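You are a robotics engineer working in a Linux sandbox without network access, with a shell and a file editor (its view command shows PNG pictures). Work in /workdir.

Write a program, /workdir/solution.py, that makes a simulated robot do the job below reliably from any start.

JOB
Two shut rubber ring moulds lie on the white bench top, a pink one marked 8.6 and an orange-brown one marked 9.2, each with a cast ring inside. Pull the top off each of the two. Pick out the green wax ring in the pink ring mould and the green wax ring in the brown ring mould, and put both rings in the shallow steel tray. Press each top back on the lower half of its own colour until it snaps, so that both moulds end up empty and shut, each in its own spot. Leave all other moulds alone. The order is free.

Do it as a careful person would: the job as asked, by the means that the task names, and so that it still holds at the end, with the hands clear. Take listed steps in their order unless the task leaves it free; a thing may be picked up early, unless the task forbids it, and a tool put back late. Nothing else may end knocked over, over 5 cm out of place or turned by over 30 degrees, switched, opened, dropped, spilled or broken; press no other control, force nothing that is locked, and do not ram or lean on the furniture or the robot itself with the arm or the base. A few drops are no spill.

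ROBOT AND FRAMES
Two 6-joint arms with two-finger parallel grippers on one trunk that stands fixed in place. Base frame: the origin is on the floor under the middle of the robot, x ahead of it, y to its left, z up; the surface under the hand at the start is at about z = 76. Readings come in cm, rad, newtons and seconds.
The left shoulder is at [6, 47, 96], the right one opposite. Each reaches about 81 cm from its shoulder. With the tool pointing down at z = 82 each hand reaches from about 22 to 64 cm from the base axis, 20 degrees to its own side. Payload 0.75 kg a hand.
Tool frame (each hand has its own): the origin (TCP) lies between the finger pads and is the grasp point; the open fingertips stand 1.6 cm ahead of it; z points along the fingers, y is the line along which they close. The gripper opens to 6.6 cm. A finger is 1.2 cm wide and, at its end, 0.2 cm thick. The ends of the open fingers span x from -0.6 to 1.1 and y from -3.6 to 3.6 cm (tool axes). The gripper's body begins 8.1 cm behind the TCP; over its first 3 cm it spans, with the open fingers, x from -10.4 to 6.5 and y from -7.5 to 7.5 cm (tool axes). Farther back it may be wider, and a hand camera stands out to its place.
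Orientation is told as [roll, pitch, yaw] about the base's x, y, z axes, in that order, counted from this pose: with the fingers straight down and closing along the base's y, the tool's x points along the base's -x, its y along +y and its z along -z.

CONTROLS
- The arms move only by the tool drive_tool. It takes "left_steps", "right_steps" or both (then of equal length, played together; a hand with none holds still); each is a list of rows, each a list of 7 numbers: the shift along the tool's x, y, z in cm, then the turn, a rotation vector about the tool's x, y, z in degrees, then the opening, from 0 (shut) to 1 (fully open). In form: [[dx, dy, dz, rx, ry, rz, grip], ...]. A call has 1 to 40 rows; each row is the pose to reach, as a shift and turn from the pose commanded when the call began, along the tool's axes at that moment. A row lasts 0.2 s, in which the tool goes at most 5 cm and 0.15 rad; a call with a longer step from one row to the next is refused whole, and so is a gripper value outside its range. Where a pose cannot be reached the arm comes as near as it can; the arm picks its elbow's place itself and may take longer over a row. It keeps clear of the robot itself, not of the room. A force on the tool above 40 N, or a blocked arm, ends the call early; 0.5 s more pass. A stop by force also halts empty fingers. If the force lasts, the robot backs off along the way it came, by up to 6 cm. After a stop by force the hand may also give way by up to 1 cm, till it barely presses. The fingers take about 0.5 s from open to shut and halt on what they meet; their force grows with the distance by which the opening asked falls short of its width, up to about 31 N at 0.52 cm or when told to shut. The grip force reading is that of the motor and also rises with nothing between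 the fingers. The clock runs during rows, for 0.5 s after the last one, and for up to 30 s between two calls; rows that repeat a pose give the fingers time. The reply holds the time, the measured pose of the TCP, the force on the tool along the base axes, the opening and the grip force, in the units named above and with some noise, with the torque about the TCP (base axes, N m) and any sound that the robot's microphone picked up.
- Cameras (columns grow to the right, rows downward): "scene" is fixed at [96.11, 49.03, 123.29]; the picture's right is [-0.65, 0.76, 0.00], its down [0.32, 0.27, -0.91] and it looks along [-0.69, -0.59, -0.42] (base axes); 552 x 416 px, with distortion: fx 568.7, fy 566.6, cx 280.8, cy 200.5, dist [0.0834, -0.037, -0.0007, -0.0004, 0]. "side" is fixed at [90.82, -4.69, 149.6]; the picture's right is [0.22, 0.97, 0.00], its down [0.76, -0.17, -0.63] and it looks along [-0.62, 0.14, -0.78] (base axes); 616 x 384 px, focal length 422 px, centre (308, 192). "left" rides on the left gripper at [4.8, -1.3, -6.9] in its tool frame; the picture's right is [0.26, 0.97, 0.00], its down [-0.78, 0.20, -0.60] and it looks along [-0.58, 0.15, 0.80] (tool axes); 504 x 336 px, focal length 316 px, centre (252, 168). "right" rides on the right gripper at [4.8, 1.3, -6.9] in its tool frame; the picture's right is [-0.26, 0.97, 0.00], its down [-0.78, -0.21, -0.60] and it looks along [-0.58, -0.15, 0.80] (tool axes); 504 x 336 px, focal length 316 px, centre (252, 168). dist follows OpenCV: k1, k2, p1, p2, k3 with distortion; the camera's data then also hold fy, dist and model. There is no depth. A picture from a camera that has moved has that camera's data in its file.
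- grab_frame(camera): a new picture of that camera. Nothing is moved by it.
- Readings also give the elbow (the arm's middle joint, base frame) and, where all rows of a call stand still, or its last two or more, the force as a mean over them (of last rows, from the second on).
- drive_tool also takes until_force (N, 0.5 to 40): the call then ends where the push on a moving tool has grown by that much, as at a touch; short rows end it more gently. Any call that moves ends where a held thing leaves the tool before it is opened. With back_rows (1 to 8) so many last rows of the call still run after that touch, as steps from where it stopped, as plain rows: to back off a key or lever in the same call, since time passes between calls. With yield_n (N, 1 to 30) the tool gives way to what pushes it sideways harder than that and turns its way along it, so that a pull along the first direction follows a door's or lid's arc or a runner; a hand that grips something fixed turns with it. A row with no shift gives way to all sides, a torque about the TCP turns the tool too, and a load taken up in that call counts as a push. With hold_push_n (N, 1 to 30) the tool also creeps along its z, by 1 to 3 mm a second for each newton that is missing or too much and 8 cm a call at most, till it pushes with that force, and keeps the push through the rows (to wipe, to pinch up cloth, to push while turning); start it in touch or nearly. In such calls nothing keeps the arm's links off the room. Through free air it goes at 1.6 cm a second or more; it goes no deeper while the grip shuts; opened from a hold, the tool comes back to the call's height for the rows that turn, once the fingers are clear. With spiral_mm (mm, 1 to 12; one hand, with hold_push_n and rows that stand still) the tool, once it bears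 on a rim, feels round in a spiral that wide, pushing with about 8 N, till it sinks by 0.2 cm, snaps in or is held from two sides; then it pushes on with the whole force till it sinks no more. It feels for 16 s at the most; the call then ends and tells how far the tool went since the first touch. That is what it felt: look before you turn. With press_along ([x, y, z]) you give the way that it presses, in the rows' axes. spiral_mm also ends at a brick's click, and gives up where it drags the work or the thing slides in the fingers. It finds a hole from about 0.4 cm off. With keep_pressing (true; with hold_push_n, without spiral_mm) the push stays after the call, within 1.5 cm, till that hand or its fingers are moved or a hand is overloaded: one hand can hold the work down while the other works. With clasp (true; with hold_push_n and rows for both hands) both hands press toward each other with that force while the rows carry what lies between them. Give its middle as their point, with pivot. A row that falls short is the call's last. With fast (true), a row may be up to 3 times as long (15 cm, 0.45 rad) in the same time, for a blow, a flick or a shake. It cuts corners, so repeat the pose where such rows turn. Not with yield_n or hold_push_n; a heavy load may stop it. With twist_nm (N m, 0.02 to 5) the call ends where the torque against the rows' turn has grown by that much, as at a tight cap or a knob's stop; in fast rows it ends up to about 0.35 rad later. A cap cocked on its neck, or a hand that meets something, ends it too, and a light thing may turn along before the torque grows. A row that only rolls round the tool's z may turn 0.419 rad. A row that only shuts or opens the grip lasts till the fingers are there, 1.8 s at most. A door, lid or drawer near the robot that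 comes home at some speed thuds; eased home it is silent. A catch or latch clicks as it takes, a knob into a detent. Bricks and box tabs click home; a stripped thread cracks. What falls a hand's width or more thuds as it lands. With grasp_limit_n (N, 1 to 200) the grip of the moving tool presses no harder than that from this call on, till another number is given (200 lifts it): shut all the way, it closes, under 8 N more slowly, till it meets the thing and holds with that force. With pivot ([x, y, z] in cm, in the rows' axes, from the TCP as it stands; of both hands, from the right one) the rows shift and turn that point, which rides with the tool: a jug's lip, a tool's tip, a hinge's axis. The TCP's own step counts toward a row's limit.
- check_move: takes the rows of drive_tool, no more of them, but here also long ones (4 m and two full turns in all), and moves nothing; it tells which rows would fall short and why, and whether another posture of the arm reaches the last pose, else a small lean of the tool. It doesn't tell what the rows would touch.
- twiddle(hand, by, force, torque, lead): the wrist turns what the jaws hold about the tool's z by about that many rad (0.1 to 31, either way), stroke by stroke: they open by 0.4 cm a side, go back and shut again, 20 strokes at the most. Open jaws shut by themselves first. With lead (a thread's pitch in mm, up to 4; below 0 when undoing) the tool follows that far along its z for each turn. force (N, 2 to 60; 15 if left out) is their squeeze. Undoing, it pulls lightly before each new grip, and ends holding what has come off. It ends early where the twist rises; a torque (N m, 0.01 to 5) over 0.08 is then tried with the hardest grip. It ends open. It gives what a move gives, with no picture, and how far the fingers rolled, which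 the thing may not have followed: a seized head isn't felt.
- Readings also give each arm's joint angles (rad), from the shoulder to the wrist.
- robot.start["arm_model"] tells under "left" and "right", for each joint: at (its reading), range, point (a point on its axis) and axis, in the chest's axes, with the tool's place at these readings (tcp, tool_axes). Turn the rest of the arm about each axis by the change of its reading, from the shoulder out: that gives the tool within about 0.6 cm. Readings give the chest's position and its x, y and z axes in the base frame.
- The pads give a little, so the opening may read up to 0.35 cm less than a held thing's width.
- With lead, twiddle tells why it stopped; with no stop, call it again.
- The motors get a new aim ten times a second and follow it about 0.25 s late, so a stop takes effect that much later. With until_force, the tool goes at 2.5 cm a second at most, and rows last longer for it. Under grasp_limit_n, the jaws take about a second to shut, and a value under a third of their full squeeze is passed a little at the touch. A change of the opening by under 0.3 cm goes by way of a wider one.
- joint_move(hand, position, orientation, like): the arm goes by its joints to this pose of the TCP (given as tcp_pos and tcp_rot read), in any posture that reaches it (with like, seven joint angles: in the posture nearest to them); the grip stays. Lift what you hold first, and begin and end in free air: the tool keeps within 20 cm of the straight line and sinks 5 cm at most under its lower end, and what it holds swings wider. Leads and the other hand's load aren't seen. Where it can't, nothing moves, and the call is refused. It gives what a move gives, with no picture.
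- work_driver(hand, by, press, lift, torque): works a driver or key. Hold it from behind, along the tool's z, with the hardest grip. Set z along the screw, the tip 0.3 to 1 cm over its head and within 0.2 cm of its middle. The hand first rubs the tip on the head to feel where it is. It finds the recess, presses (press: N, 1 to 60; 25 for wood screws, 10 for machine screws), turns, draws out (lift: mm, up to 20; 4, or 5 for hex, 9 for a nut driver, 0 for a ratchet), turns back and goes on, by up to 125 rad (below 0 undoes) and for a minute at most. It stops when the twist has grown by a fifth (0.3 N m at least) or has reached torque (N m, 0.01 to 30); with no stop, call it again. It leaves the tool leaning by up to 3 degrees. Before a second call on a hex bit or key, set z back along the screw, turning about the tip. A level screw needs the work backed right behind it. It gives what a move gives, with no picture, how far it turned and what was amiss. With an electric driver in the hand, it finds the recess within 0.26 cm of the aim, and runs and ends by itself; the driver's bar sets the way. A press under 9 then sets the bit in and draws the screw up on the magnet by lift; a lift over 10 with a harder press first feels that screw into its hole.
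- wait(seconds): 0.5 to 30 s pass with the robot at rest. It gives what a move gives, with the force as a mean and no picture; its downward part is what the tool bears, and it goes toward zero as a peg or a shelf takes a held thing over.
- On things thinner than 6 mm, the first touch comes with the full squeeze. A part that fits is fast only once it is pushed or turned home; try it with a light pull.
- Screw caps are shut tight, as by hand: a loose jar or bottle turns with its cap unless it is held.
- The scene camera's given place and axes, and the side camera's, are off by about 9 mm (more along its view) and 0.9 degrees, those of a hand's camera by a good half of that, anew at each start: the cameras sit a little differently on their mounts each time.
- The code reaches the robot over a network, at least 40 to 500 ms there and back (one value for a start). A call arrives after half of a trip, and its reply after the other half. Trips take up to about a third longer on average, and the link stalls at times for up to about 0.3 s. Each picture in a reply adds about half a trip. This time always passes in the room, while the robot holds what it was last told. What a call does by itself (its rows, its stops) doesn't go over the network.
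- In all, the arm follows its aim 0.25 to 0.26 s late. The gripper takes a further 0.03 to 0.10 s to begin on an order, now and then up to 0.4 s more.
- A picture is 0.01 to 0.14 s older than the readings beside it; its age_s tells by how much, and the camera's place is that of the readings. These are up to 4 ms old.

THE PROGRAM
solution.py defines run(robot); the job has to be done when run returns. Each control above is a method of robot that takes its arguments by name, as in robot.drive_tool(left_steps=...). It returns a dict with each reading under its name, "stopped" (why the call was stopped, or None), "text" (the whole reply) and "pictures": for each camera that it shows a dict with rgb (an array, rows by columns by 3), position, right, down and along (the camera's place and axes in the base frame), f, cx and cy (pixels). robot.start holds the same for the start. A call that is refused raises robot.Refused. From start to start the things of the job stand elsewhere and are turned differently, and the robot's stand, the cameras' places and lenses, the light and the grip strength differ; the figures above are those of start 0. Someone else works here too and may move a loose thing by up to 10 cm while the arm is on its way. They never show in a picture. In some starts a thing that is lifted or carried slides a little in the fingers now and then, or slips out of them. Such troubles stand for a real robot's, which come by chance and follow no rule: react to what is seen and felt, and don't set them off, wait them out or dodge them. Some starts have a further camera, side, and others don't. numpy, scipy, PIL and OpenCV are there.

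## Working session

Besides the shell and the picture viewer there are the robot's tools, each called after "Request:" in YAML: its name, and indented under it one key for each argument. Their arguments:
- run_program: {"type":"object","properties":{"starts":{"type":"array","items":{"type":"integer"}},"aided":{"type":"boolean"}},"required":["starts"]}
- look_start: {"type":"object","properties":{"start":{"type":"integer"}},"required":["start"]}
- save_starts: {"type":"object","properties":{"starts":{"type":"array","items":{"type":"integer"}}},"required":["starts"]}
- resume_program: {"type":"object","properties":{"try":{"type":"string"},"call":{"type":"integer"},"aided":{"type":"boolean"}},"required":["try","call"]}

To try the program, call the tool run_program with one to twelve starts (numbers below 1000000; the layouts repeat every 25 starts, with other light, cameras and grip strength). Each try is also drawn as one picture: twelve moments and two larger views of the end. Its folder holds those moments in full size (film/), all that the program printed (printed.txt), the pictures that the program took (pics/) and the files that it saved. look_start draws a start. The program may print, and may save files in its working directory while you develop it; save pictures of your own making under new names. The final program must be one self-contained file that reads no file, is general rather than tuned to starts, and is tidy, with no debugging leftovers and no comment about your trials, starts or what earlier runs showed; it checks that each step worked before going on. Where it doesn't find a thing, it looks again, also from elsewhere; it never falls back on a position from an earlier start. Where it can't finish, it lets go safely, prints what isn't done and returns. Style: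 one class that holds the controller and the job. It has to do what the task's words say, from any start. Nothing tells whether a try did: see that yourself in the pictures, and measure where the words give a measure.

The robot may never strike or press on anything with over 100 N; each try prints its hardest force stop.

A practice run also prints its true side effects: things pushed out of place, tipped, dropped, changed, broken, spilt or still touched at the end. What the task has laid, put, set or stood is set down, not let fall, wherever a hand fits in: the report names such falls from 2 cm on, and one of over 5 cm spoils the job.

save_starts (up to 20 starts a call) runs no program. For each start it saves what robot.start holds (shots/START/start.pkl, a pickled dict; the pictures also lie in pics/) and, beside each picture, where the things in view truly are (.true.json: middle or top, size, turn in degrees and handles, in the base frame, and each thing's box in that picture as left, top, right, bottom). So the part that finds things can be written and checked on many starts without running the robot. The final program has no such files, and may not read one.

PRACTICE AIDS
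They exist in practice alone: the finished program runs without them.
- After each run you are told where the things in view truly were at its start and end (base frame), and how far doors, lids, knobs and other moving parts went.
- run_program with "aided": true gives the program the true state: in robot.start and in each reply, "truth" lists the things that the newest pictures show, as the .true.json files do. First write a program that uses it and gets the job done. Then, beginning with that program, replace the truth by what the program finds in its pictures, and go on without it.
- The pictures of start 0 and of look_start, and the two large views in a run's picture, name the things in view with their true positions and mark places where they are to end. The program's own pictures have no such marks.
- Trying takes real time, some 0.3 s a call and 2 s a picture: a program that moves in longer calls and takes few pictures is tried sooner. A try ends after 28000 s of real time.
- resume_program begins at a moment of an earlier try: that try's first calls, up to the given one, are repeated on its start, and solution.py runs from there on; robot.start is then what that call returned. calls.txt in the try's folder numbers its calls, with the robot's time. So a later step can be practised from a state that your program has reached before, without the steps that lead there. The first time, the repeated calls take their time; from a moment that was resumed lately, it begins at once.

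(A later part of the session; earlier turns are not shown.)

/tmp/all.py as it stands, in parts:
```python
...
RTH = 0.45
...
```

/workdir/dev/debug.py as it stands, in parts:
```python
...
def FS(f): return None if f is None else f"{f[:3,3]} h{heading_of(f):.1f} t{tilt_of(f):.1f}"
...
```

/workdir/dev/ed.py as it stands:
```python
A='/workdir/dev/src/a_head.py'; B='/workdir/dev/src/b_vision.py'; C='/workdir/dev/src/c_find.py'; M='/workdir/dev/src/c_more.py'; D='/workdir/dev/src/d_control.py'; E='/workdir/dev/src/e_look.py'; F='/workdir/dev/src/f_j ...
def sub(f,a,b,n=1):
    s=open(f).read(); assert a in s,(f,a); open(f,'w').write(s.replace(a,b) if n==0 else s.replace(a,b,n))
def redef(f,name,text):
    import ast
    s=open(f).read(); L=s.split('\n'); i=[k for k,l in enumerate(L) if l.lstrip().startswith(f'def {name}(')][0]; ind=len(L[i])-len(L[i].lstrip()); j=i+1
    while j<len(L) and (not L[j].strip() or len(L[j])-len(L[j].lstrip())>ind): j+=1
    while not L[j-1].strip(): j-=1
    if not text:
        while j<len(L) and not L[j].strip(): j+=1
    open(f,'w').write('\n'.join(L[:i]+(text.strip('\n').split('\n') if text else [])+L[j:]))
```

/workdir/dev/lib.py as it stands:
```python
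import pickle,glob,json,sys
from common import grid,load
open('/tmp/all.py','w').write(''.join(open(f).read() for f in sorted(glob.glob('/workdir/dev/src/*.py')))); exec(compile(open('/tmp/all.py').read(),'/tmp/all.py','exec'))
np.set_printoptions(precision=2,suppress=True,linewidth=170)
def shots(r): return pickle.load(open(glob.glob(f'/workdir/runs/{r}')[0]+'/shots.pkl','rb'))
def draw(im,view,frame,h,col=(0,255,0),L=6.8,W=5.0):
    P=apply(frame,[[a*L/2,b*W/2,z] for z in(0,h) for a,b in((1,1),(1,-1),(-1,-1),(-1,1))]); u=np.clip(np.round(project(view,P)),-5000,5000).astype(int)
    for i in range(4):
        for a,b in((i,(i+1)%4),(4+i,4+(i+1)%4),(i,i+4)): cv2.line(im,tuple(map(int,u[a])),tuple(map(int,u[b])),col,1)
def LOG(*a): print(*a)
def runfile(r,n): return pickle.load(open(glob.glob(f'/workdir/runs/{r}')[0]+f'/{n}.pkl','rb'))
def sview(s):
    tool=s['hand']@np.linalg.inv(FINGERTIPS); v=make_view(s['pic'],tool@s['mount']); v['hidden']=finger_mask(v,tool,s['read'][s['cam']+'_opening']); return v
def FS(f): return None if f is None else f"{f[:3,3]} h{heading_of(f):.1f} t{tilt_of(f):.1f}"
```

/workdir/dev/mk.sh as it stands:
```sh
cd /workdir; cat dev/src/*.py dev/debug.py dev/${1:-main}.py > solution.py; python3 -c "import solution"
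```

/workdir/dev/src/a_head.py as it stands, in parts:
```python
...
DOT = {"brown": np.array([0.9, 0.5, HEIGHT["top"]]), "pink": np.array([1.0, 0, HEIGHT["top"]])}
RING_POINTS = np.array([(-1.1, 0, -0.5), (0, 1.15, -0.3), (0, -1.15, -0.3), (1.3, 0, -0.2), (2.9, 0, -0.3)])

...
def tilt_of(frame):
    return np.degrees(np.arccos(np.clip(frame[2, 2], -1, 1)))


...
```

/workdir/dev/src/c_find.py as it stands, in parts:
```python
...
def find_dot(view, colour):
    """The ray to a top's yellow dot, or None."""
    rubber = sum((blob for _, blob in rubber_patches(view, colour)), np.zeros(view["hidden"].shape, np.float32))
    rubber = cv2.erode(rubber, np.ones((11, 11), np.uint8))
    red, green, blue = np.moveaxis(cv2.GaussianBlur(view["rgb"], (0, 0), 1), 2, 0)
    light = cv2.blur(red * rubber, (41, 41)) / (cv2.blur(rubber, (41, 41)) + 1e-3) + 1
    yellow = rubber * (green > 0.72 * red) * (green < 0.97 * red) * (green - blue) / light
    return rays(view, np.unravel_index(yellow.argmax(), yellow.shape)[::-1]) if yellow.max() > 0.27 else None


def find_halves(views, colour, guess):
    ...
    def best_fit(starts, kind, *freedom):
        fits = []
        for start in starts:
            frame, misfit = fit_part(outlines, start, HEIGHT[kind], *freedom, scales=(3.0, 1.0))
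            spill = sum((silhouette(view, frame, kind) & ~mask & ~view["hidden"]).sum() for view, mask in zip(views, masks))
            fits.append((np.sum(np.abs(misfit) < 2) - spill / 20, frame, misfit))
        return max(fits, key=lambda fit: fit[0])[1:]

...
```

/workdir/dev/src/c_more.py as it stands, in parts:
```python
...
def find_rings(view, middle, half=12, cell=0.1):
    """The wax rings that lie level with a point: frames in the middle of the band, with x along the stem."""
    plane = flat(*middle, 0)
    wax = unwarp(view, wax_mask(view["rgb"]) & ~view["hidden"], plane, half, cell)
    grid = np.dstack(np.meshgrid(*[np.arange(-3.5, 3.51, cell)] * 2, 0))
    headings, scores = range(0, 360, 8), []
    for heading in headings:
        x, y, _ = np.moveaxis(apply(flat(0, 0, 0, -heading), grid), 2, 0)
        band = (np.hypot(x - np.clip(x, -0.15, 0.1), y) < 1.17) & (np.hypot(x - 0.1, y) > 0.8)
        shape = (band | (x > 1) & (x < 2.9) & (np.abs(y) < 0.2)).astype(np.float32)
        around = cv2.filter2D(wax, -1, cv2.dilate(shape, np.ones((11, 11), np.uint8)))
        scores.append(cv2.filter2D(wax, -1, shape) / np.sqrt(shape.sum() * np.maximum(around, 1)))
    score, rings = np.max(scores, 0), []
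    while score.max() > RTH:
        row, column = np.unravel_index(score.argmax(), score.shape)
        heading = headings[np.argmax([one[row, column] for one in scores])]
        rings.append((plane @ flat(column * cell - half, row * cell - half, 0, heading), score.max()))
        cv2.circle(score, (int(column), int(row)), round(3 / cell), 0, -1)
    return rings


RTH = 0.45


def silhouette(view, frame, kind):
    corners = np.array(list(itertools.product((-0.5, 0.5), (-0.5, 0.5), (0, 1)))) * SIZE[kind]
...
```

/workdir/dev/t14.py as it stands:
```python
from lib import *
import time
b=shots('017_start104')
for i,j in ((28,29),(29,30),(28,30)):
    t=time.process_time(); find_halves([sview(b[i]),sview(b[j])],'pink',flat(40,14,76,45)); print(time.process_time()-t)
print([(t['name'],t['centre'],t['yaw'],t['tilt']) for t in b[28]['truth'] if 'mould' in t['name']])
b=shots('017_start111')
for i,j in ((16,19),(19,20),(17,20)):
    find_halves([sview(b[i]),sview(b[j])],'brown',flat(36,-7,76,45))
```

```bash
cd /workdir/dev; cat > /tmp/e.py <<'EOF'
from ed import *
sub(M,"score.max() > RTH","score.max() > 0.57")
sub(M,"RTH = 0.45\n\n\n","")
sub(C,"yellow.max() > 0.27 else None","yellow.max() > DOT_CONTRAST[colour] else None")
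sub(A,"RING_POINTS =","DOT_CONTRAST = {\"brown\": 0.23, \"pink\": 0.12}\nRING_POINTS =")
sub(C,"fits.append((np.sum(np.abs(misfit) < 2) - spill / 20, frame, misfit))","fits.append((np.sum(np.abs(misfit) < 2) - spill / 20 - tilt_of(frame), frame, misfit))\n            if DBG: print('    ',kind,FS(frame),np.sum(np.abs(misfit) < 2),spill/20)")
EOF
PYTHONPATH=. python3 /tmp/e.py; sed -i 's/^import time$/import time; import lib; lib.DBG=len(sys.argv)>1/' t14.py; python3 t14.py; python3 t14.py 1 | head -60
```

```text
heap [39.73 14.01 76.04] h45.2 t0.0 [40.35 14.91 78.2 ] h42.7 t8.9 [ 1.09 -0.14  1.53] 125 125
2.275159015
heap [39.75 14.04 76.03] h45.1 t0.0 [40.36 14.85 78.06] h46.7 t6.2 [1.24 0.06 1.54] 155 178
2.4839887919999994
heap [39.78 13.99 76.01] h45.3 t0.0 [40.3  14.93 78.18] h44.5 t8.0 [ 1.18 -0.28  1.42] 140 163
2.377415815
[('ring mould', [39.7, 13.9, 77.0], -45.0, 0), ('ring mould', [39.9, 0.0, 77.0], 1.0, 0), ('mould top', [40.5, 14.9, 78.8], -45.0, 6), ('mould top', [39.9, 0.0, 78.5], 1.0, 0)]
heap [41.36 -0.15 76.08] h90.6 t0.0 [33.29  2.15 76.22] h90.7 t2.2 [1.02 0.52 1.4 ] 319 418
heap [41.37 -0.   76.03] h90.4 t0.0 [33.3   2.24 76.09] h90.8 t0.6 [0.88 0.49 1.58] 323 362
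heap [41.26 -0.12 75.93] h90.3 t0.0 [33.34  2.09 75.98] h91.3 t1.9 [0.94 0.52 1.56] 379 392
     top [40.39 15.46 78.  ] h47.6 t21.1 128 57.55
     top [40.42 15.21 77.95] h46.4 t10.0 174 43.95
     top [40.52 15.   78.01] h45.7 t1.2 202 42.8
     top [40.74 14.9  77.88] h44.2 t20.8 205 37.9
     top [40.91 14.86 77.82] h44.5 t29.3 196 30.4
     top [41.42 14.79 77.96] h102.2 t19.6 51 155.6
     top [41.8  14.91 77.93] h132.7 t6.0 129 153.75
     top [42.01 15.1  77.81] h132.7 t14.7 133 154.0
     top [42.12 15.35 77.76] h134.1 t26.9 139 150.25
     top [42.21 15.79 77.94] h-145.3 t18.2 66 174.45
     top [42.14 16.13 77.89] h-140.6 t14.3 78 181.95
     top [42.01 16.37 77.88] h-136.8 t9.0 102 191.85
     top [41.83 16.5  77.96] h-134.9 t12.5 107 194.95
     top [41.56 16.58 78.08] h-129.6 t12.0 64 210.3
     top [41.18 16.62 78.1 ] h-121.8 t5.4 42 233.95
     top [40.75 16.48 77.84] h-44.3 t14.2 91 239.45
     top [40.51 16.28 77.97] h-44.4 t0.8 112 248.2
     top [40.38 16.03 78.03] h-9.4 t12.1 46 199.75
     top [41.   14.95 77.71] h45.6 t33.6 199 32.8
     top [40.83 14.79 78.  ] h44.8 t33.9 205 32.65
     top [40.59 14.58 78.25] h44.8 t33.3 175 33.25
     top [40.8  15.22 77.56] h45.6 t17.0 203 34.7
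     top [40.55 14.98 77.98] h45.6 t2.3 208 46.6
     top [40.35 14.91 78.2 ] h42.7 t8.9 213 45.0
     top [40.57 15.45 77.73] h46.5 t24.4 168 45.5
     top [40.33 15.19 78.08] h46.3 t10.0 143 49.0
     top [40.13 14.99 78.47] h44.7 t6.7 188 51.55
     top [41.42 16.37 77.9 ] h-135.5 t14.1 61 172.15
     top [41.72 16.65 78.06] h-134.6 t22.9 91 195.95
     top [41.98 16.9  78.32] h-133.4 t27.5 83 229.3
     top [41.68 16.1  77.76] h-136.3 t1.5 115 155.75
     top [41.96 16.42 77.9 ] h-136.3 t9.1 102 190.8
     top [42.2  16.69 78.17] h-136.1 t16.8 90 230.7
     top [41.96 15.84 77.82] h-137.1 t30.5 117 142.3
     top [42.23 16.16 77.99] h-136.9 t28.1 100 187.0
     top [42.47 16.42 78.28] h-136.4 t31.2 94 226.85
     lower [39.73 14.   76.04] h45.2 t0.0 125 33.0
     lower [39.73 14.   76.04] h45.2 t0.0 125 33.0
     lower [37.68 11.93 76.01] h44.9 t0.0 49 223.75
     lower [39.73 14.01 76.04] h45.2 t0.0 125 33.0
     lower [39.71 12.75 76.03] h-44.6 t0.0 104 139.15
     lower [37.89 12.15 76.01] h44.9 t0.0 49 211.6
     lower [38.49 13.95 76.03] h134.8 t0.0 104 211.6
     lower [39.71 12.75 76.03] h-44.6 t0.0 104 139.15
heap [39.73 14.01 76.04] h45.2 t0.0 [40.35 14.91 78.2 ] h42.7 t8.9 [ 1.09 -0.14  1.53] 125 125
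2.2641491709999997
     top [40.3  15.73 78.06] h-9.3 t9.0 72 83.05
     top [40.33 15.22 78.15] h54.3 t9.3 194 35.55
     top [40.46 15.03 77.99] h51.4 t7.5 186 26.5
     top [40.65 14.92 77.88] h45.9 t5.9 227 22.25
     top [40.93 14.88 77.79] h44.8 t23.2 159 25.9
     top [41.43 14.81 77.94] h97.9 t12.3 62 83.5
     top [41.8  14.9  77.87] h136.6 t4.6 117 73.55
     top [42.02 15.09 77.82] h135.5 t14.9 113 75.8
     top [42.17 15.39 77.77] h136.7 t28.3 109 69.3
     top [42.24 15.79 77.88] h-147.9 t13.0 56 83.95
     top [42.18 16.13 77.82] h-140.3 t15.0 81 87.05
     top [42.03 16.38 77.85] h-135.8 t4.8 99 93.2
     top [41.81 16.57 77.96] h-131.3 t3.1 75 103.6
     top [41.49 16.67 78.08] h-125.8 t7.3 86 113.15
```

```bash
cd /workdir; sed -i '/if DBG/d' dev/src/c_find.py; sh dev/mk.sh
```

```text
(no output)
```

Request:
run_program:
  starts: [104,111,115,117,118,119,120,121,122,123]
  aided: true

```text
start 104: the program ran to its end; ended at 429 s after 271 calls; force stops 0; side effects: none; picture: runs/018_start104/film.png
truly, at the start (base frame, cm): ring mould middle [40.0, 14.0, 77.0], turned -90.0 degrees; steel ring tray top [54.0, 3.8, 76.3], turned -83.0 degrees; ring mould middle [40.0, 0.0, 77.0], turned 0.0 degrees; emergency stop middle [50.5, 46.3, 105.7], slid to 0.0 (shut 0.0, open 0.7); mould top middle [40.0, 0.0, 78.5], turned 0.0 degrees; power switch middle [49.5, 47.2, 96.4], turned to 90.0 degrees (shut 0.0, open 90.0); heat key middle [54.7, 51.0, 98.9], slid to -0.0 (shut 0.0, open 0.2); bench scale tare button middle [53.4, -22.5, 77.9], slid to -0.0 (shut 0.0, open 0.2); mould top middle [40.0, 14.0, 78.5], turned -90.0 degrees; zero key middle [54.3, 51.3, 96.3], slid to -0.0 (shut 0.0, open 0.2); fan key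 middle [56.7, 53.2, 98.9], slid to -0.0 (shut 0.0, open 0.2); talc tin lid middle [54.5, 20.0, 77.8], turned -90.0 degrees; talc tin middle [54.5, 20.0, 77.1], turned -90.0 degrees; steel ring tray middle [54.0, 3.8, 76.8], turned -83.0 degrees; rubber stamp middle [54.0, -34.0, 79.6], turned -84.0 degrees; bench scale middle [62.0, -17.0, 76.9], turned -90.0 degrees
truly, at the end (base frame, cm): ring mould middle [40.1, 14.1, 77.0], turned -90.0 degrees; wax ring middle [53.8, 6.5, 76.7], turned -160.0 degrees; steel ring tray top [54.0, 3.8, 76.3], turned -83.0 degrees; ring mould middle [40.0, 0.0, 77.0], turned 0.0 degrees; wax ring middle [55.0, 3.2, 76.7], turned -45.0 degrees; rubber stamp middle [54.0, -34.0, 79.6], turned -84.0 degrees; mould top middle [40.1, 14.1, 78.5], turned -90.0 degrees; bench scale tare button middle [53.4, -22.5, 77.9], slid to -0.0 (shut 0.0, open 0.2); talc tin lid middle [54.5, 20.0, 77.8], turned -90.0 degrees; talc tin middle [54.5, 20.0, 77.1], turned -90.0 degrees; ink pad middle [57.0, -48.0, 76.8], turned -90.0 degrees; bench scale middle [62.0, -17.0, 76.9], turned -90.0 degrees; mould top middle [40.0, 0.0, 78.5], turned 0.0 degrees; batch card middle [69.0, -36.0, 76.0], its own corners [[64.4, -29.7, 76.0], [65.1, -42.7, 76.0], [73.6, -42.3, 76.0], [72.9, -29.3, 76.0]], 100% lying open; talc pouch middle [32.4, 70.4, 77.8]; steel ring tray middle [54.0, 3.8, 76.8], turned -83.0 degrees
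truly, parts that move: emergency stop slides from 0 (shut) to 7 (open) mm: 0 at the start, 0 to 0 on the way, 0 at the end; power switch turns from 0 (shut) to 90 (open) degrees: 90 at the start, 90 to 90 on the way, 90 at the end; heat key slides from 0 (shut) to 2 (open) mm: -0 at the start, -0 to -0 on the way, -0 at the end; bench scale tare button slides from 0 (shut) to 2 (open) mm: -0 at the start, -0 to -0 on the way, -0 at the end; zero key slides from 0 (shut) to 2 (open) mm: -0 at the start, -0 to -0 on the way, -0 at the end; fan key slides from 0 (shut) to 2 (open) mm: -0 at the start, -0 to -0 on the way, -0 at the end
the left arm was stopped: stopped in row 3 (left hand): the held thing left the tool; the commanded pose is now the measured one
the left arm was stopped: stopped in row 3 (left hand): the held thing left the tool; the commanded pose is now the measured one

start 111: the program ran to its end; ended at 396 s after 251 calls; force stops 0; side effects: none; picture: runs/018_start111/film.png
truly, at the start (base frame, cm): ring mould middle [40.0, 14.0, 77.0], turned -90.0 degrees; steel ring tray top [56.3, -0.5, 76.3], turned 8.0 degrees; ring mould middle [40.0, 0.0, 77.0], turned 0.0 degrees; emergency stop middle [50.5, 46.3, 105.7], slid to 0.0 (shut 0.0, open 0.7); mould top middle [40.0, 0.0, 78.5], turned 0.0 degrees; power switch middle [49.5, 47.2, 96.4], turned to 90.0 degrees (shut 0.0, open 90.0); mould top middle [40.0, 14.0, 78.5], turned -90.0 degrees; bench scale tare button middle [53.4, -22.5, 77.9], slid to -0.0 (shut 0.0, open 0.2); talc tin lid middle [54.5, 20.0, 77.8], turned -90.0 degrees; talc tin middle [54.5, 20.0, 77.1], turned -90.0 degrees; steel ring tray middle [56.3, -0.5, 76.8], turned 8.0 degrees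; bench scale middle [62.0, -17.0, 76.9], turned -90.0 degrees; rubber stamp middle [54.0, -34.0, 79.6], turned -84.0 degrees
truly, at the end (base frame, cm): ring mould middle [39.8, 14.1, 77.0], turned -91.0 degrees; wax ring middle [59.4, -2.8, 76.7], turned -130.0 degrees; steel ring tray top [56.3, -0.5, 76.3], turned 8.0 degrees; ring mould middle [40.0, -0.1, 77.0], turned 0.0 degrees; wax ring middle [54.7, 0.0, 76.7], turned -77.0 degrees; emergency stop middle [50.5, 46.3, 105.7], slid to 0.0 (shut 0.0, open 0.7); rubber stamp middle [54.0, -34.0, 79.6], turned -84.0 degrees; mould top middle [39.8, 14.1, 78.5], turned -90.0 degrees; bench scale tare button middle [53.4, -22.5, 77.9], slid to -0.0 (shut 0.0, open 0.2); talc tin lid middle [54.5, 20.0, 77.8], turned -90.0 degrees; talc tin middle [54.5, 20.0, 77.1], turned -90.0 degrees; ink pad middle [57.0, -48.0, 76.8], turned -90.0 degrees; bench scale middle [62.0, -17.0, 76.9], turned -90.0 degrees; mould top middle [40.0, -0.1, 78.5], turned 0.0 degrees; batch card middle [69.0, -36.0, 76.0], its own corners [[64.4, -29.7, 76.0], [65.1, -42.7, 76.0], [73.6, -42.3, 76.0], [72.9, -29.3, 76.0]], 100% lying open; talc pouch middle [32.4, 70.4, 77.8]
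truly, parts that move: emergency stop slides from 0 (shut) to 7 (open) mm: 0 at the start, 0 to 0 on the way, 0 at the end; power switch turns from 0 (shut) to 90 (open) degrees: 90 at the start, 90 to 90 on the way, 90 at the end; bench scale tare button slides from 0 (shut) to 2 (open) mm: -0 at the start, -0 to -0 on the way, -0 at the end

start 115: the program ran to its end; ended at 379 s after 227 calls; force stops 0; side effects: none; picture: runs/018_start115/film.png
truly, at the start (base frame, cm): ring mould middle [40.0, 9.0, 77.0], turned -90.0 degrees; steel ring tray top [53.2, -2.2, 76.3], turned 63.0 degrees; ring mould middle [40.0, -5.0, 77.0], turned 0.0 degrees; mould top middle [40.0, -5.0, 78.5], turned 0.0 degrees; mould top middle [40.0, 9.0, 78.5], turned -90.0 degrees; bench scale tare button middle [53.4, -27.5, 77.9], slid to -0.0 (shut 0.0, open 0.2); steel ring tray middle [53.2, -2.2, 76.8], turned 63.0 degrees; power switch middle [49.5, 42.2, 96.4], turned to 90.0 degrees (shut 0.0, open 90.0); talc tin lid middle [54.5, 15.0, 77.8], turned -90.0 degrees; talc tin middle [54.5, 15.0, 77.1], turned -90.0 degrees; bench scale middle [62.0, -22.0, 76.9], turned -90.0 degrees; rubber stamp middle [54.0, -39.0, 79.6], turned -84.0 degrees
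truly, at the end (base frame, cm): ring mould middle [40.0, 9.1, 77.0], turned -90.0 degrees; wax ring middle [54.6, 0.3, 76.7], turned -134.0 degrees; steel ring tray top [53.2, -2.2, 76.3], turned 63.0 degrees; ring mould middle [40.1, -4.8, 77.0], turned 0.0 degrees; wax ring middle [52.6, -3.7, 76.7], turned -48.0 degrees; rubber stamp middle [54.0, -39.0, 79.6], turned -84.0 degrees; bench scale tare button middle [53.4, -27.5, 77.9], slid to -0.0 (shut 0.0, open 0.2); mould top middle [40.0, 9.1, 78.5], turned -90.0 degrees; talc tin lid middle [54.5, 15.0, 77.8], turned -90.0 degrees; talc tin middle [54.5, 15.0, 77.1], turned -90.0 degrees; ink pad middle [57.0, -53.0, 76.8], turned -90.0 degrees; mould top middle [40.1, -4.8, 78.5], turned 0.0 degrees; bench scale middle [62.0, -22.0, 76.9], turned -90.0 degrees; talc pouch middle [32.4, 65.4, 77.8]; batch card middle [69.0, -41.0, 76.0], its own corners [[64.4, -34.7, 76.0], [65.1, -47.7, 76.0], [73.6, -47.3, 76.0], [72.9, -34.3, 76.0]], 100% lying open; steel ring tray middle [53.2, -2.2, 76.8], turned 63.0 degrees
truly, parts that move: bench scale tare button slides from 0 (shut) to 2 (open) mm: -0 at the start, -0 to -0 on the way, -0 at the end; power switch turns from 0 (shut) to 90 (open) degrees: 90 at the start, 90 to 90 on the way, 90 at the end; zero key slides from 0 (shut) to 2 (open) mm: -0 at the start, -0 to -0 on the way, -0 at the end; third program key slides from 0 (shut) to 2 (open) mm: -0 at the start, -0 to -0 on the way, -0 at the end

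start 117: the program ran to its end; ended at 343 s after 229 calls; force stops 0; side effects: none; picture: runs/018_start117/film.png
truly, at the start (base frame, cm): ring mould middle [40.0, 14.0, 77.0], turned -90.0 degrees; steel ring tray top [53.9, 3.0, 76.3], turned -74.0 degrees; ring mould middle [40.0, 0.0, 77.0], turned 0.0 degrees; mould top middle [40.0, 0.0, 78.5], turned 0.0 degrees; mould top middle [40.0, 14.0, 78.5], turned -90.0 degrees; talc tin lid middle [54.5, 20.0, 77.8], turned -90.0 degrees; talc tin middle [54.5, 20.0, 77.1], turned -90.0 degrees; steel ring tray middle [53.9, 3.0, 76.8], turned -74.0 degrees; bench scale tare button middle [53.4, -22.5, 77.9], slid to -0.0 (shut 0.0, open 0.2); bench scale middle [62.0, -17.0, 76.9], turned -90.0 degrees
truly, at the end (base frame, cm): ring mould middle [40.1, 14.0, 77.0], turned -90.0 degrees; wax ring middle [52.9, 5.4, 76.7], turned -159.0 degrees; steel ring tray top [53.9, 3.0, 76.3], turned -74.0 degrees; ring mould middle [40.1, -0.1, 77.0], turned 0.0 degrees; wax ring middle [55.4, 2.3, 76.7], turned -45.0 degrees; rubber stamp middle [54.0, -34.0, 79.6], turned -84.0 degrees; mould top middle [40.1, 14.0, 78.5], turned -90.0 degrees; bench scale tare button middle [53.4, -22.5, 77.9], slid to -0.0 (shut 0.0, open 0.2); talc tin lid middle [54.5, 20.0, 77.8], turned -90.0 degrees; talc tin middle [54.5, 20.0, 77.1], turned -90.0 degrees; ink pad middle [57.0, -48.0, 76.8], turned -90.0 degrees; bench scale middle [62.0, -17.0, 76.9], turned -90.0 degrees; mould top middle [40.1, -0.1, 78.5], turned 1.0 degrees; batch card middle [69.0, -36.0, 76.0], its own corners [[64.4, -29.7, 76.0], [65.1, -42.7, 76.0], [73.6, -42.3, 76.0], [72.9, -29.3, 76.0]], 100% lying open; talc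 pouch middle [32.4, 70.4, 77.8]; steel ring tray middle [53.9, 3.0, 76.8], turned -74.0 degrees
truly, parts that move: bench scale tare button slides from 0 (shut) to 2 (open) mm: -0 at the start, -0 to -0 on the way, -0 at the end; power switch turns from 0 (shut) to 90 (open) degrees: 90 at the start, 90 to 90 on the way, 90 at the end

start 118: the program ran to its end; ended at 500 s after 301 calls; force stops 0; side effects: none; picture: runs/018_start118/film.png
truly, at the start (base frame, cm): ring mould middle [40.0, 14.0, 77.0], turned -90.0 degrees; steel ring tray top [53.5, 3.7, 76.3], turned -105.0 degrees; ring mould middle [40.0, 0.0, 77.0], turned 0.0 degrees; mould top middle [40.0, 0.0, 78.5], turned 0.0 degrees; bench scale tare button middle [53.4, -22.5, 77.9], slid to -0.0 (shut 0.0, open 0.2); mould top middle [40.0, 14.0, 78.5], turned -90.0 degrees; steel ring tray middle [53.5, 3.7, 76.8], turned -105.0 degrees; bench scale middle [62.0, -17.0, 76.9], turned -90.0 degrees; rubber stamp middle [54.0, -34.0, 79.6], turned -84.0 degrees; emergency stop middle [50.5, 46.3, 105.7], slid to 0.0 (shut 0.0, open 0.7); power switch middle [49.5, 47.2, 96.4], turned to 90.0 degrees (shut 0.0, open 90.0); talc tin lid middle [54.5, 20.0, 77.8], turned -90.0 degrees; talc tin middle [54.5, 20.0, 77.1], turned -90.0 degrees; wax offcut middle [65.2, 9.7, 76.4], turned -50.0 degrees; zero key middle [54.3, 51.3, 96.3], slid to -0.0 (shut 0.0, open 0.2)
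truly, at the end (base frame, cm): ring mould middle [39.9, 14.0, 77.0], turned -90.0 degrees; steel ring tray top [53.5, 3.7, 76.3], turned -105.0 degrees; ring mould middle [40.1, 0.0, 77.0], turned 1.0 degrees; wax ring middle [52.5, 1.5, 76.7], turned -15.0 degrees; emergency stop middle [50.5, 46.3, 105.7], slid to 0.0 (shut 0.0, open 0.7); rubber stamp middle [54.0, -34.0, 79.6], turned -84.0 degrees; mould top middle [39.9, 14.0, 78.5], turned -90.0 degrees; bench scale tare button middle [53.4, -22.5, 77.9], slid to -0.0 (shut 0.0, open 0.2); talc tin lid middle [54.5, 20.0, 77.8], turned -90.0 degrees; talc tin middle [54.5, 20.0, 77.1], turned -90.0 degrees; ink pad middle [57.0, -48.0, 76.8], turned -90.0 degrees; bench scale middle [62.0, -17.0, 76.9], turned -90.0 degrees; mould top middle [40.1, 0.0, 78.5], turned 0.0 degrees; batch card middle [69.0, -36.0, 76.0], its own corners [[64.4, -29.7, 76.0], [65.1, -42.7, 76.0], [73.6, -42.3, 76.0], [72.9, -29.3, 76.0]], 100% lying open; steel ring tray middle [53.5, 3.7, 76.8], turned -105.0 degrees; talc pouch middle [32.4, 70.4, 77.8]
truly, parts that move: bench scale tare button slides from 0 (shut) to 2 (open) mm: -0 at the start, -0 to -0 on the way, -0 at the end; emergency stop slides from 0 (shut) to 7 (open) mm: 0 at the start, 0 to 0 on the way, 0 at the end; power switch turns from 0 (shut) to 90 (open) degrees: 90 at the start, 90 to 90 on the way, 90 at the end; zero key slides from 0 (shut) to 2 (open) mm: -0 at the start, -0 to -0 on the way, -0 at the end
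the fingers have missed the ring of the pink mould
the ring of the pink mould is not to be seen
the ring of the pink mould is not to be seen
the ring of the pink mould is not to be seen
Not done: the ring of the pink mould is not in the tray.

start 119: the program ran to its end; ended at 331 s after 227 calls; force stops 0; side effects: none; picture: runs/018_start119/film.png
truly, at the start (base frame, cm): ring mould middle [40.0, 14.0, 77.0], turned -90.0 degrees; steel ring tray top [54.3, 4.0, 76.3], turned -92.0 degrees; ring mould middle [40.0, 0.0, 77.0], turned 0.0 degrees; mould top middle [40.0, 0.0, 78.5], turned 0.0 degrees; mould top middle [40.0, 14.0, 78.5], turned -90.0 degrees; talc tin lid middle [54.5, 20.0, 77.8], turned -90.0 degrees; talc tin middle [54.5, 20.0, 77.1], turned -90.0 degrees; steel ring tray middle [54.3, 4.0, 76.8], turned -92.0 degrees; bench scale tare button middle [53.4, -22.5, 77.9], slid to -0.0 (shut 0.0, open 0.2); scrap wax tub middle [70.0, 21.0, 78.7], turned -95.0 degrees; bench scale middle [62.0, -17.0, 76.9], turned -90.0 degrees; wax offcut middle [65.2, 9.7, 76.4], turned -50.0 degrees; wax offcut middle [72.3, 23.3, 76.7], turned 80.0 degrees; rubber stamp middle [54.0, -34.0, 79.6], turned -84.0 degrees; ring size mandrel middle [72.0, 2.0, 83.7], turned -90.0 degrees
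truly, at the end (base frame, cm): ring mould middle [40.1, 13.8, 77.0], turned -89.0 degrees; wax ring middle [54.8, 7.2, 76.7], turned -100.0 degrees; steel ring tray top [54.3, 4.0, 76.3], turned -91.0 degrees; ring mould middle [40.2, -0.4, 77.0], turned 1.0 degrees; wax ring middle [55.6, 3.1, 76.7], turned -44.0 degrees; rubber stamp middle [54.0, -34.0, 79.6], turned -84.0 degrees; mould top middle [40.1, 13.8, 78.5], turned -90.0 degrees; bench scale tare button middle [53.4, -22.5, 77.9], slid to -0.0 (shut 0.0, open 0.2); talc tin lid middle [54.5, 20.0, 77.8], turned -90.0 degrees; talc tin middle [54.5, 20.0, 77.1], turned -90.0 degrees; ink pad middle [57.0, -48.0, 76.8], turned -90.0 degrees; bench scale middle [62.0, -17.0, 76.9], turned -90.0 degrees; mould top middle [40.2, -0.4, 78.5], turned 0.0 degrees; batch card middle [69.0, -36.0, 76.0], its own corners [[64.4, -29.7, 76.0], [65.1, -42.7, 76.0], [73.6, -42.3, 76.0], [72.9, -29.3, 76.0]], 100% lying open; steel ring tray middle [54.3, 4.0, 76.8], turned -91.0 degrees; scrap wax tub middle [70.0, 21.0, 78.7], turned -95.0 degrees
truly, parts that move: bench scale tare button slides from 0 (shut) to 2 (open) mm: -0 at the start, -0 to -0 on the way, -0 at the end; power switch turns from 0 (shut) to 90 (open) degrees: 90 at the start, 90 to 90 on the way, 90 at the end

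start 120: the program ran to its end; ended at 459 s after 262 calls; force stops 0; side effects: none; picture: runs/018_start120/film.png
truly, at the start (base frame, cm): ring mould middle [40.0, 14.0, 77.0], turned -90.0 degrees; wax ring middle [41.1, 14.0, 77.6], turned -90.0 degrees; steel ring tray top [53.7, 1.9, 76.3], turned -81.0 degrees; ring mould middle [40.0, 0.0, 77.0], turned 0.0 degrees; mould top middle [40.0, 14.0, 78.5], turned -90.0 degrees; mould top middle [40.0, 0.0, 78.5], turned 0.0 degrees; talc tin lid middle [54.5, 20.0, 77.8], turned -90.0 degrees; talc tin middle [54.5, 20.0, 77.1], turned -90.0 degrees; bench scale tare button middle [53.4, -22.5, 77.9], slid to -0.0 (shut 0.0, open 0.2); steel ring tray middle [53.7, 1.9, 76.8], turned -81.0 degrees; rubber stamp middle [54.0, -34.0, 79.6], turned -84.0 degrees; bench scale middle [62.0, -17.0, 76.9], turned -90.0 degrees; wax offcut middle [65.2, 9.7, 76.4], turned -50.0 degrees; wax offcut middle [68.1, 22.9, 76.7], turned -80.0 degrees; scrap wax tub middle [70.0, 21.0, 78.7], turned -95.0 degrees; wax offcut middle [70.2, 18.9, 76.7], turned -120.0 degrees
truly, at the end (base frame, cm): ring mould middle [39.8, 14.1, 77.0], turned -91.0 degrees; wax ring middle [53.5, 3.0, 77.0], turned -162.0 degrees; steel ring tray top [53.7, 1.9, 76.3], turned -81.0 degrees; ring mould middle [39.9, 0.2, 77.0], turned 0.0 degrees; wax ring middle [54.5, 1.0, 76.7], turned -45.0 degrees; rubber stamp middle [54.0, -34.0, 79.6], turned -84.0 degrees; mould top middle [39.8, 14.1, 78.5], turned -90.0 degrees; bench scale tare button middle [53.4, -22.5, 77.9], slid to -0.0 (shut 0.0, open 0.2); talc tin lid middle [54.5, 20.0, 77.8], turned -90.0 degrees; talc tin middle [54.5, 20.0, 77.1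], turned -90.0 degrees; ink pad middle [57.0, -48.0, 76.8], turned -90.0 degrees; bench scale middle [62.0, -17.0, 76.9], turned -90.0 degrees; mould top middle [39.9, 0.2, 78.5], turned 0.0 degrees; batch card middle [69.0, -36.0, 76.0], its own corners [[64.4, -29.7, 76.0], [65.1, -42.7, 76.0], [73.6, -42.3, 76.0], [72.9, -29.3, 76.0]], 100% lying open; talc pouch middle [32.4, 70.4, 77.8]; wax offcut middle [68.1, 22.9, 76.7], turned -80.0 degrees
truly, parts that move: bench scale tare button slides from 0 (shut) to 2 (open) mm: -0 at the start, -0 to -0 on the way, -0 at the end; power switch turns from 0 (shut) to 90 (open) degrees: 90 at the start, 90 to 90 on the way, 90 at the end
the left arm was stopped: stopped in row 3 (left hand): the held thing left the tool; the commanded pose is now the measured one

start 121: the program ran to its end; ended at 391 s after 226 calls; force stops 0; side effects: none; picture: runs/018_start121/film.png
truly, at the start (base frame, cm): ring mould middle [40.0, 9.0, 77.0], turned -90.0 degrees; steel ring tray top [50.9, -1.2, 76.3], turned 91.0 degrees; ring mould middle [40.0, -5.0, 77.0], turned 0.0 degrees; mould top middle [40.0, 9.0, 78.5], turned -90.0 degrees; mould top middle [40.0, -5.0, 78.5], turned 0.0 degrees; bench scale tare button middle [53.4, -27.5, 77.9], slid to -0.0 (shut 0.0, open 0.2); emergency stop middle [50.5, 41.3, 105.7], slid to 0.0 (shut 0.0, open 0.7); steel ring tray middle [50.9, -1.2, 76.8], turned 91.0 degrees; talc tin lid middle [54.5, 15.0, 77.8], turned -90.0 degrees; power switch middle [49.5, 42.2, 96.4], turned to 90.0 degrees (shut 0.0, open 90.0); talc tin middle [54.5, 15.0, 77.1], turned -90.0 degrees; rubber stamp middle [54.0, -39.0, 79.6], turned -84.0 degrees;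 bench scale middle [62.0, -22.0, 76.9], turned -90.0 degrees
truly, at the end (base frame, cm): ring mould middle [40.1, 8.9, 77.0], turned -91.0 degrees; wax ring middle [51.1, 1.4, 76.7], turned -105.0 degrees; steel ring tray top [50.9, -1.2, 76.3], turned 91.0 degrees; ring mould middle [40.0, -4.7, 77.0], turned 0.0 degrees; wax ring middle [50.8, -3.2, 76.7], turned -17.0 degrees; emergency stop middle [50.5, 41.3, 105.7], slid to 0.0 (shut 0.0, open 0.7); rubber stamp middle [54.0, -39.0, 79.6], turned -84.0 degrees; bench scale tare button middle [53.4, -27.5, 77.9], slid to -0.0 (shut 0.0, open 0.2); mould top middle [40.1, 8.9, 78.5], turned -90.0 degrees; talc tin lid middle [54.5, 15.0, 77.8], turned -90.0 degrees; talc tin middle [54.5, 15.0, 77.1], turned -90.0 degrees; ink pad middle [57.0, -53.0, 76.8], turned -90.0 degrees; mould top middle [40.0, -4.7, 78.5], turned 0.0 degrees; bench scale middle [62.0, -22.0, 76.9], turned -90.0 degrees; talc pouch middle [32.4, 65.4, 77.8]; batch card middle [69.0, -41.0, 76.0], its own corners [[64.4, -34.7, 76.0], [65.1, -47.7, 76.0], [73.6, -47.3, 76.0], [72.9, -34.3, 76.0]], 100% lying open
truly, parts that move: bench scale tare button slides from 0 (shut) to 2 (open) mm: -0 at the start, -0 to -0 on the way, -0 at the end; emergency stop slides from 0 (shut) to 7 (open) mm: 0 at the start, 0 to 0 on the way, 0 at the end; power switch turns from 0 (shut) to 90 (open) degrees: 90 at the start, 90 to 90 on the way, 90 at the end; zero key slides from 0 (shut) to 2 (open) mm: -0 at the start, -0 to -0 on the way, -0 at the end; third program key slides from 0 (shut) to 2 (open) mm: -0 at the start, -0 to -0 on the way, -0 at the end

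start 122: the program ran to its end; ended at 398 s after 252 calls; force stops 0; side effects: none; picture: runs/018_start122/film.png
truly, at the start (base frame, cm): ring mould middle [40.0, 14.0, 77.0], turned -90.0 degrees; wax ring middle [41.1, 14.0, 77.6], turned -90.0 degrees; steel ring tray top [53.0, 4.2, 76.3], turned -92.0 degrees; ring mould middle [40.0, 0.0, 77.0], turned 0.0 degrees; mould top middle [40.0, 0.0, 78.5], turned 0.0 degrees; mould top middle [40.0, 14.0, 78.5], turned -90.0 degrees; bench scale tare button middle [53.4, -22.5, 77.9], slid to -0.0 (shut 0.0, open 0.2); steel ring tray middle [53.0, 4.2, 76.8], turned -92.0 degrees; bench scale middle [62.0, -17.0, 76.9], turned -90.0 degrees; talc tin lid middle [54.5, 20.0, 77.8], turned -90.0 degrees; rubber stamp middle [54.0, -34.0, 79.6], turned -84.0 degrees; talc tin middle [54.5, 20.0, 77.1], turned -90.0 degrees; heat key middle [54.7, 51.0, 98.9], slid to -0.0 (shut 0.0, open 0.2); wax offcut middle [65.2, 9.7, 76.4], turned -50.0 degrees; ring size mandrel middle [72.0, 2.0, 83.7], turned -90.0 degrees
truly, at the end (base frame, cm): ring mould middle [40.0, 14.0, 77.0], turned -90.0 degrees; wax ring middle [53.5, 0.4, 76.7], turned -137.0 degrees; steel ring tray top [53.0, 4.2, 76.3], turned -92.0 degrees; ring mould middle [40.1, -0.2, 77.0], turned 1.0 degrees; wax ring middle [52.5, 6.8, 76.7], turned 49.0 degrees; rubber stamp middle [54.0, -34.0, 79.6], turned -84.0 degrees; mould top middle [40.0, 14.0, 78.5], turned -91.0 degrees; bench scale tare button middle [53.4, -22.5, 77.9], slid to -0.0 (shut 0.0, open 0.2); talc tin lid middle [54.5, 20.0, 77.8], turned -90.0 degrees; talc tin middle [54.5, 20.0, 77.1], turned -90.0 degrees; ink pad middle [57.0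, -48.0, 76.8], turned -90.0 degrees; bench scale middle [62.0, -17.0, 76.9], turned -90.0 degrees; mould top middle [40.1, -0.2, 78.5], turned 0.0 degrees; steel ring tray middle [53.0, 4.2, 76.8], turned -92.0 degrees; batch card middle [69.0, -36.0, 76.0], its own corners [[64.4, -29.7, 76.0], [65.1, -42.7, 76.0], [73.6, -42.3, 76.0], [72.9, -29.3, 76.0]], 100% lying open; scrap wax tub middle [70.0, 21.0, 78.7], turned -95.0 degrees
truly, parts that move: bench scale tare button slides from 0 (shut) to 2 (open) mm: -0 at the start, -0 to -0 on the way, -0 at the end; heat key slides from 0 (shut) to 2 (open) mm: -0 at the start, -0 to -0 on the way, -0 at the end; fan key slides from 0 (shut) to 2 (open) mm: -0 at the start, -0 to -0 on the way, -0 at the end; power switch turns from 0 (shut) to 90 (open) degrees: 90 at the start, 90 to 90 on the way, 90 at the end
the left arm was stopped: stopped in row 3 (left hand): the held thing left the tool; the commanded pose is now the measured one

start 123: the program ran to its end; ended at 392 s after 226 calls; force stops 0; side effects: none; picture: runs/018_start123/film.png
truly, at the start (base frame, cm): ring mould middle [40.0, 14.0, 77.0], turned -90.0 degrees; steel ring tray top [55.1, 1.8, 76.3], turned 82.0 degrees; ring mould middle [40.0, 0.0, 77.0], turned 0.0 degrees; mould top middle [40.0, 0.0, 78.5], turned 0.0 degrees; mould top middle [40.0, 14.0, 78.5], turned -90.0 degrees; bench scale tare button middle [53.4, -22.5, 77.9], slid to -0.0 (shut 0.0, open 0.2); steel ring tray middle [55.1, 1.8, 76.8], turned 82.0 degrees; power switch middle [49.5, 47.2, 96.4], turned to 90.0 degrees (shut 0.0, open 90.0); bench scale middle [62.0, -17.0, 76.9], turned -90.0 degrees; rubber stamp middle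 [54.0, -34.0, 79.6], turned -84.0 degrees; talc tin lid middle [54.5, 20.0, 77.8], turned -90.0 degrees; talc tin middle [54.5, 20.0, 77.1], turned -90.0 degrees; zero key middle [54.3, 51.3, 96.3], slid to -0.0 (shut 0.0, open 0.2); wax offcut middle [65.2, 9.7, 76.4], turned -50.0 degrees; ring size mandrel middle [72.0, 2.0, 83.7], turned -90.0 degrees
truly, at the end (base frame, cm): ring mould middle [40.0, 14.1, 77.0], turned -90.0 degrees; wax ring middle [55.9, -2.2, 76.7], turned -134.0 degrees; steel ring tray top [55.1, 1.8, 76.3], turned 82.0 degrees; ring mould middle [40.0, 0.0, 77.0], turned 0.0 degrees; wax ring middle [55.3, 5.7, 76.7], turned 17.0 degrees; rubber stamp middle [54.0, -34.0, 79.6], turned -84.0 degrees; mould top middle [40.0, 14.1, 78.5], turned -90.0 degrees; bench scale tare button middle [53.4, -22.5, 77.9], slid to -0.0 (shut 0.0, open 0.2); talc tin lid middle [54.5, 20.0, 77.8], turned -90.0 degrees; talc tin middle [54.5, 20.0, 77.1], turned -90.0 degrees; ink pad middle [57.0, -48.0, 76.8], turned -90.0 degrees; bench scale middle [62.0, -17.0, 76.9], turned -90.0 degrees; mould top middle [40.0, 0.0, 78.5], turned 0.0 degrees; batch card middle [69.0, -36.0, 76.0], its own corners [[64.4, -29.7, 76.0], [65.1, -42.7, 76.0], [73.6, -42.3, 76.0], [72.9, -29.3, 76.0]], 100% lying open; scrap wax tub middle [70.0, 21.0, 78.7], turned -95.0 degrees; steel ring tray middle [55.1, 1.8, 76.8], turned 82.0 degrees
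truly, parts that move: bench scale tare button slides from 0 (shut) to 2 (open) mm: -0 at the start, -0 to -0 on the way, -0 at the end; power switch turns from 0 (shut) to 90 (open) degrees: 90 at the start, 90 to 90 on the way, 90 at the end; zero key slides from 0 (shut) to 2 (open) mm: -0 at the start, -0 to -0 on the way, -0 at the end; time minus key slides from 0 (shut) to 2 (open) mm: -0 at the start, -0 to -0 on the way, -0 at the end; third program key slides from 0 (shut) to 2 (open) mm: -0 at the start, -0 to -0 on the way, -0 at the end; spray bottle trigger turns from 0 (shut) to 20 (open) degrees: -0 at the start, -0 to -0 on the way, -0 at the end
```

```bash
cd /workdir; python3 dev/sum.py 018
```

```text
018_start104 cal10:.04 |b:split <pop@split> |b:move_ring tr.89 r.76 tr.54 r.82 |b:shut lv.91 ih.98 <snap6> lv.00 |p:split <pop> |p:split |p:move_ring tr.85 r.74 
    !!241.7 move_ring the left arm was stopped: stopped in row 3 (left hand): the held thing left the tool; the commanded 
    [heap [4.23 14.38 76.07] h44.4 t.0 [36.   21.36 76.11] h44.9 t4.0 [ 1.   -.01  1.54] 430 649] r.70 |p:move_ring tr.82 r.75 
    !!286.4 move_ring the left arm was stopped: stopped in row 3 (left hand): the held thing left the tool; the commanded 
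    [heap [4.57 14.89 76.11] h44.2 t.0 [36.   21.38 76.11] h44.7 t3.7 [.99 .02 1.48] 440 659] r.70 |p:move_ring tr.81 r.77 tr.62 r.81 r.75 |p:shut lv.85 ih.99 <snap6> lv.00 tr.86 stockw r.82 r.81 stockw r.81 r.74
018_start111 cal10:.06 |b:split <pop> <snap> <pop@split> |b:move_ring |b:move_ring tr.81 r.79 tr.54 r.82 |b:shut lv.85 ih.99 <snap10> lv.00 |p:split <pop> <snap> |p:split <pop@split> |p:move_ring tr.82 r.70 tr.54 r.82 r.78 |p:shut lv.87 ih.99 <snap10> lv.00 tr.83 stockw r.82 r.74 stockw r.82 r.79
018_start115 cal10:.06 |b:split <pop> |b:move_ring tr.83 r.78 tr.53 r.84 |b:shut lv.87 ih.96 <snap10> lv.00 |p:split |p:split <pop> |p:move_ring tr.78 r.77 tr.60 r.78 r.66 |p:shut lv.93 ih.95 <snap6> lv.00 tr.77 stockw r.84 r.83 stockw r.79 r.59
018_start117 cal10:.08 |b:split <pop@split> |b:move_ring tr.79 r.78 tr.52 r.81 |b:shut lv.91 ih.97 <snap6> lv.00 |p:split |p:split <pop@split> |p:move_ring tr.82 r.73 tr.63 r.82 r.81 |p:shut lv.96 ih.97 <snap6> lv.00 tr.77 stockw r.84 r.81 stockw r.81 r.78
018_start118 cal10:.08 |b:split <pop> <snap> <pop@split> |b:move_ring tr.87 r.76 tr.63 r.82 r.58 |b:shut lv.88 ih.97 <snap10> lv.00 |p:split <pop> <snap> |p:split <pop@split> |p:move_ring tr.85 r.76 
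    !!262.8 move_ring the fingers have missed the ring of the pink mould
    [heap [41.41 12.54 76.07] h44.2 t.0 [36.94 2.53 76.23] h43.7 t.8 [.98 .01 1.52] 423 510] r.69 |p:move_ring tr.86 r.73 tr.66 r.65 r.61 r.75 r.84 r.84 r.72 
    !!353.4 move_ring the ring of the pink mould is not to be seen
    [heap [41.71 12.25 76.07] h41.4 t.0 [36.95 2.5  76.2 ] h43.5 t2.1 [ .97 -.01  1.51] 429 490] r.65 r.59 r.75 r.83 r.83 r.73 
    !!396.7 seek_ring the ring of the pink mould is not to be seen
    |p:shut lv.81 ih.89 <snap6> lv.00 tr.86 stockw r.82 stockw r.64 r.61 r.76 r.83 r.83 r.73 
    !!493.9 inspect the ring of the pink mould is not to be seen
   
018_start119 cal10:.05 |b:split <pop@split> |b:move_ring tr.82 r.77 tr.53 r.81 |b:shut lv.92 ih.99 <snap10> lv.00 |p:split <pop> <snap> |p:split <pop@split> |p:move_ring tr.85 r.75 tr.52 r.82 r.81 |p:shut lv.91 ih.89 <snap6> lv.00 tr.85 stockw r.81 r.80 stockw r.81 r.81
018_start120 cal10:.06 |b:split <pop@split> |b:move_ring tr.84 r.77 tr.50 r.83 |b:shut lv.92 ih.98 <snap10> lv.00 |p:split <pop> <snap> |p:split <pop> <snap> <pop@split> |p:move_ring tr.86 r.73 
    !!289.7 move_ring the left arm was stopped: stopped in row 3 (left hand): the held thing left the tool; the commanded 
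    [heap [4.7  14.84 76.05] h46.2 t.0 [36.28 21.47 76.22] h46.6 t4.4 [ 1.03 -.01  1.49] 398 616] r.70 |p:move_ring tr.83 r.74 tr.59 r.79 r.70 |p:shut lv.86 ih.97 <snap6> lv.00 tr.84 stockw r.77 r.74 stockw r.79 r.69
018_start121 cal10:.08 |b:split <pop> |b:move_ring tr.87 r.78 tr.64 r.85 |b:shut lv.88 ih.98 <snap10> lv.00 |p:split <pop> <snap> |p:split <pop@split> |p:move_ring tr.83 r.72 tr.51 r.80 r.78 |p:shut lv.88 ih.98 <snap10> lv.00 tr.86 stockw r.85 r.85 stockw r.80 r.78
018_start122 cal10:.08 |b:split <pop> <snap> <pop@split> |b:move_ring tr.84 r.68 tr.53 r.65 |b:shut lv.92 ih.98 <snap10> lv.00 |p:split <pop> <snap> |p:split <pop> |p:move_ring tr.84 r.72 
    !!245.5 move_ring the left arm was stopped: stopped in row 3 (left hand): the held thing left the tool; the commanded 
    [heap [4.98 14.88 76.08] h44.7 t.0 [35.86 21.51 76.2 ] h44.9 t5.8 [1.06 .07 1.43] 392 495] r.75 |p:move_ring tr.86 r.78 tr.40 tr.40 r.77 r.70 |p:shut lv.96 ih.95 <snap10> lv.00 tr.85 stockw r.74 r.65 stockw r.77 r.71
018_start123 cal10:.05 |b:split <pop@split> |b:move_ring tr.73 r.72 tr.60 r.75 |b:shut lv.86 ih.96 <snap6> lv.00 |p:split <pop> <snap> |p:split <pop> |p:move_ring tr.75 r.76 tr.45 r.82 r.80 |p:shut lv.86 ih.98 <snap6> lv.00 tr.75 stockw r.80 r.73 stockw r.84 r.77
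```

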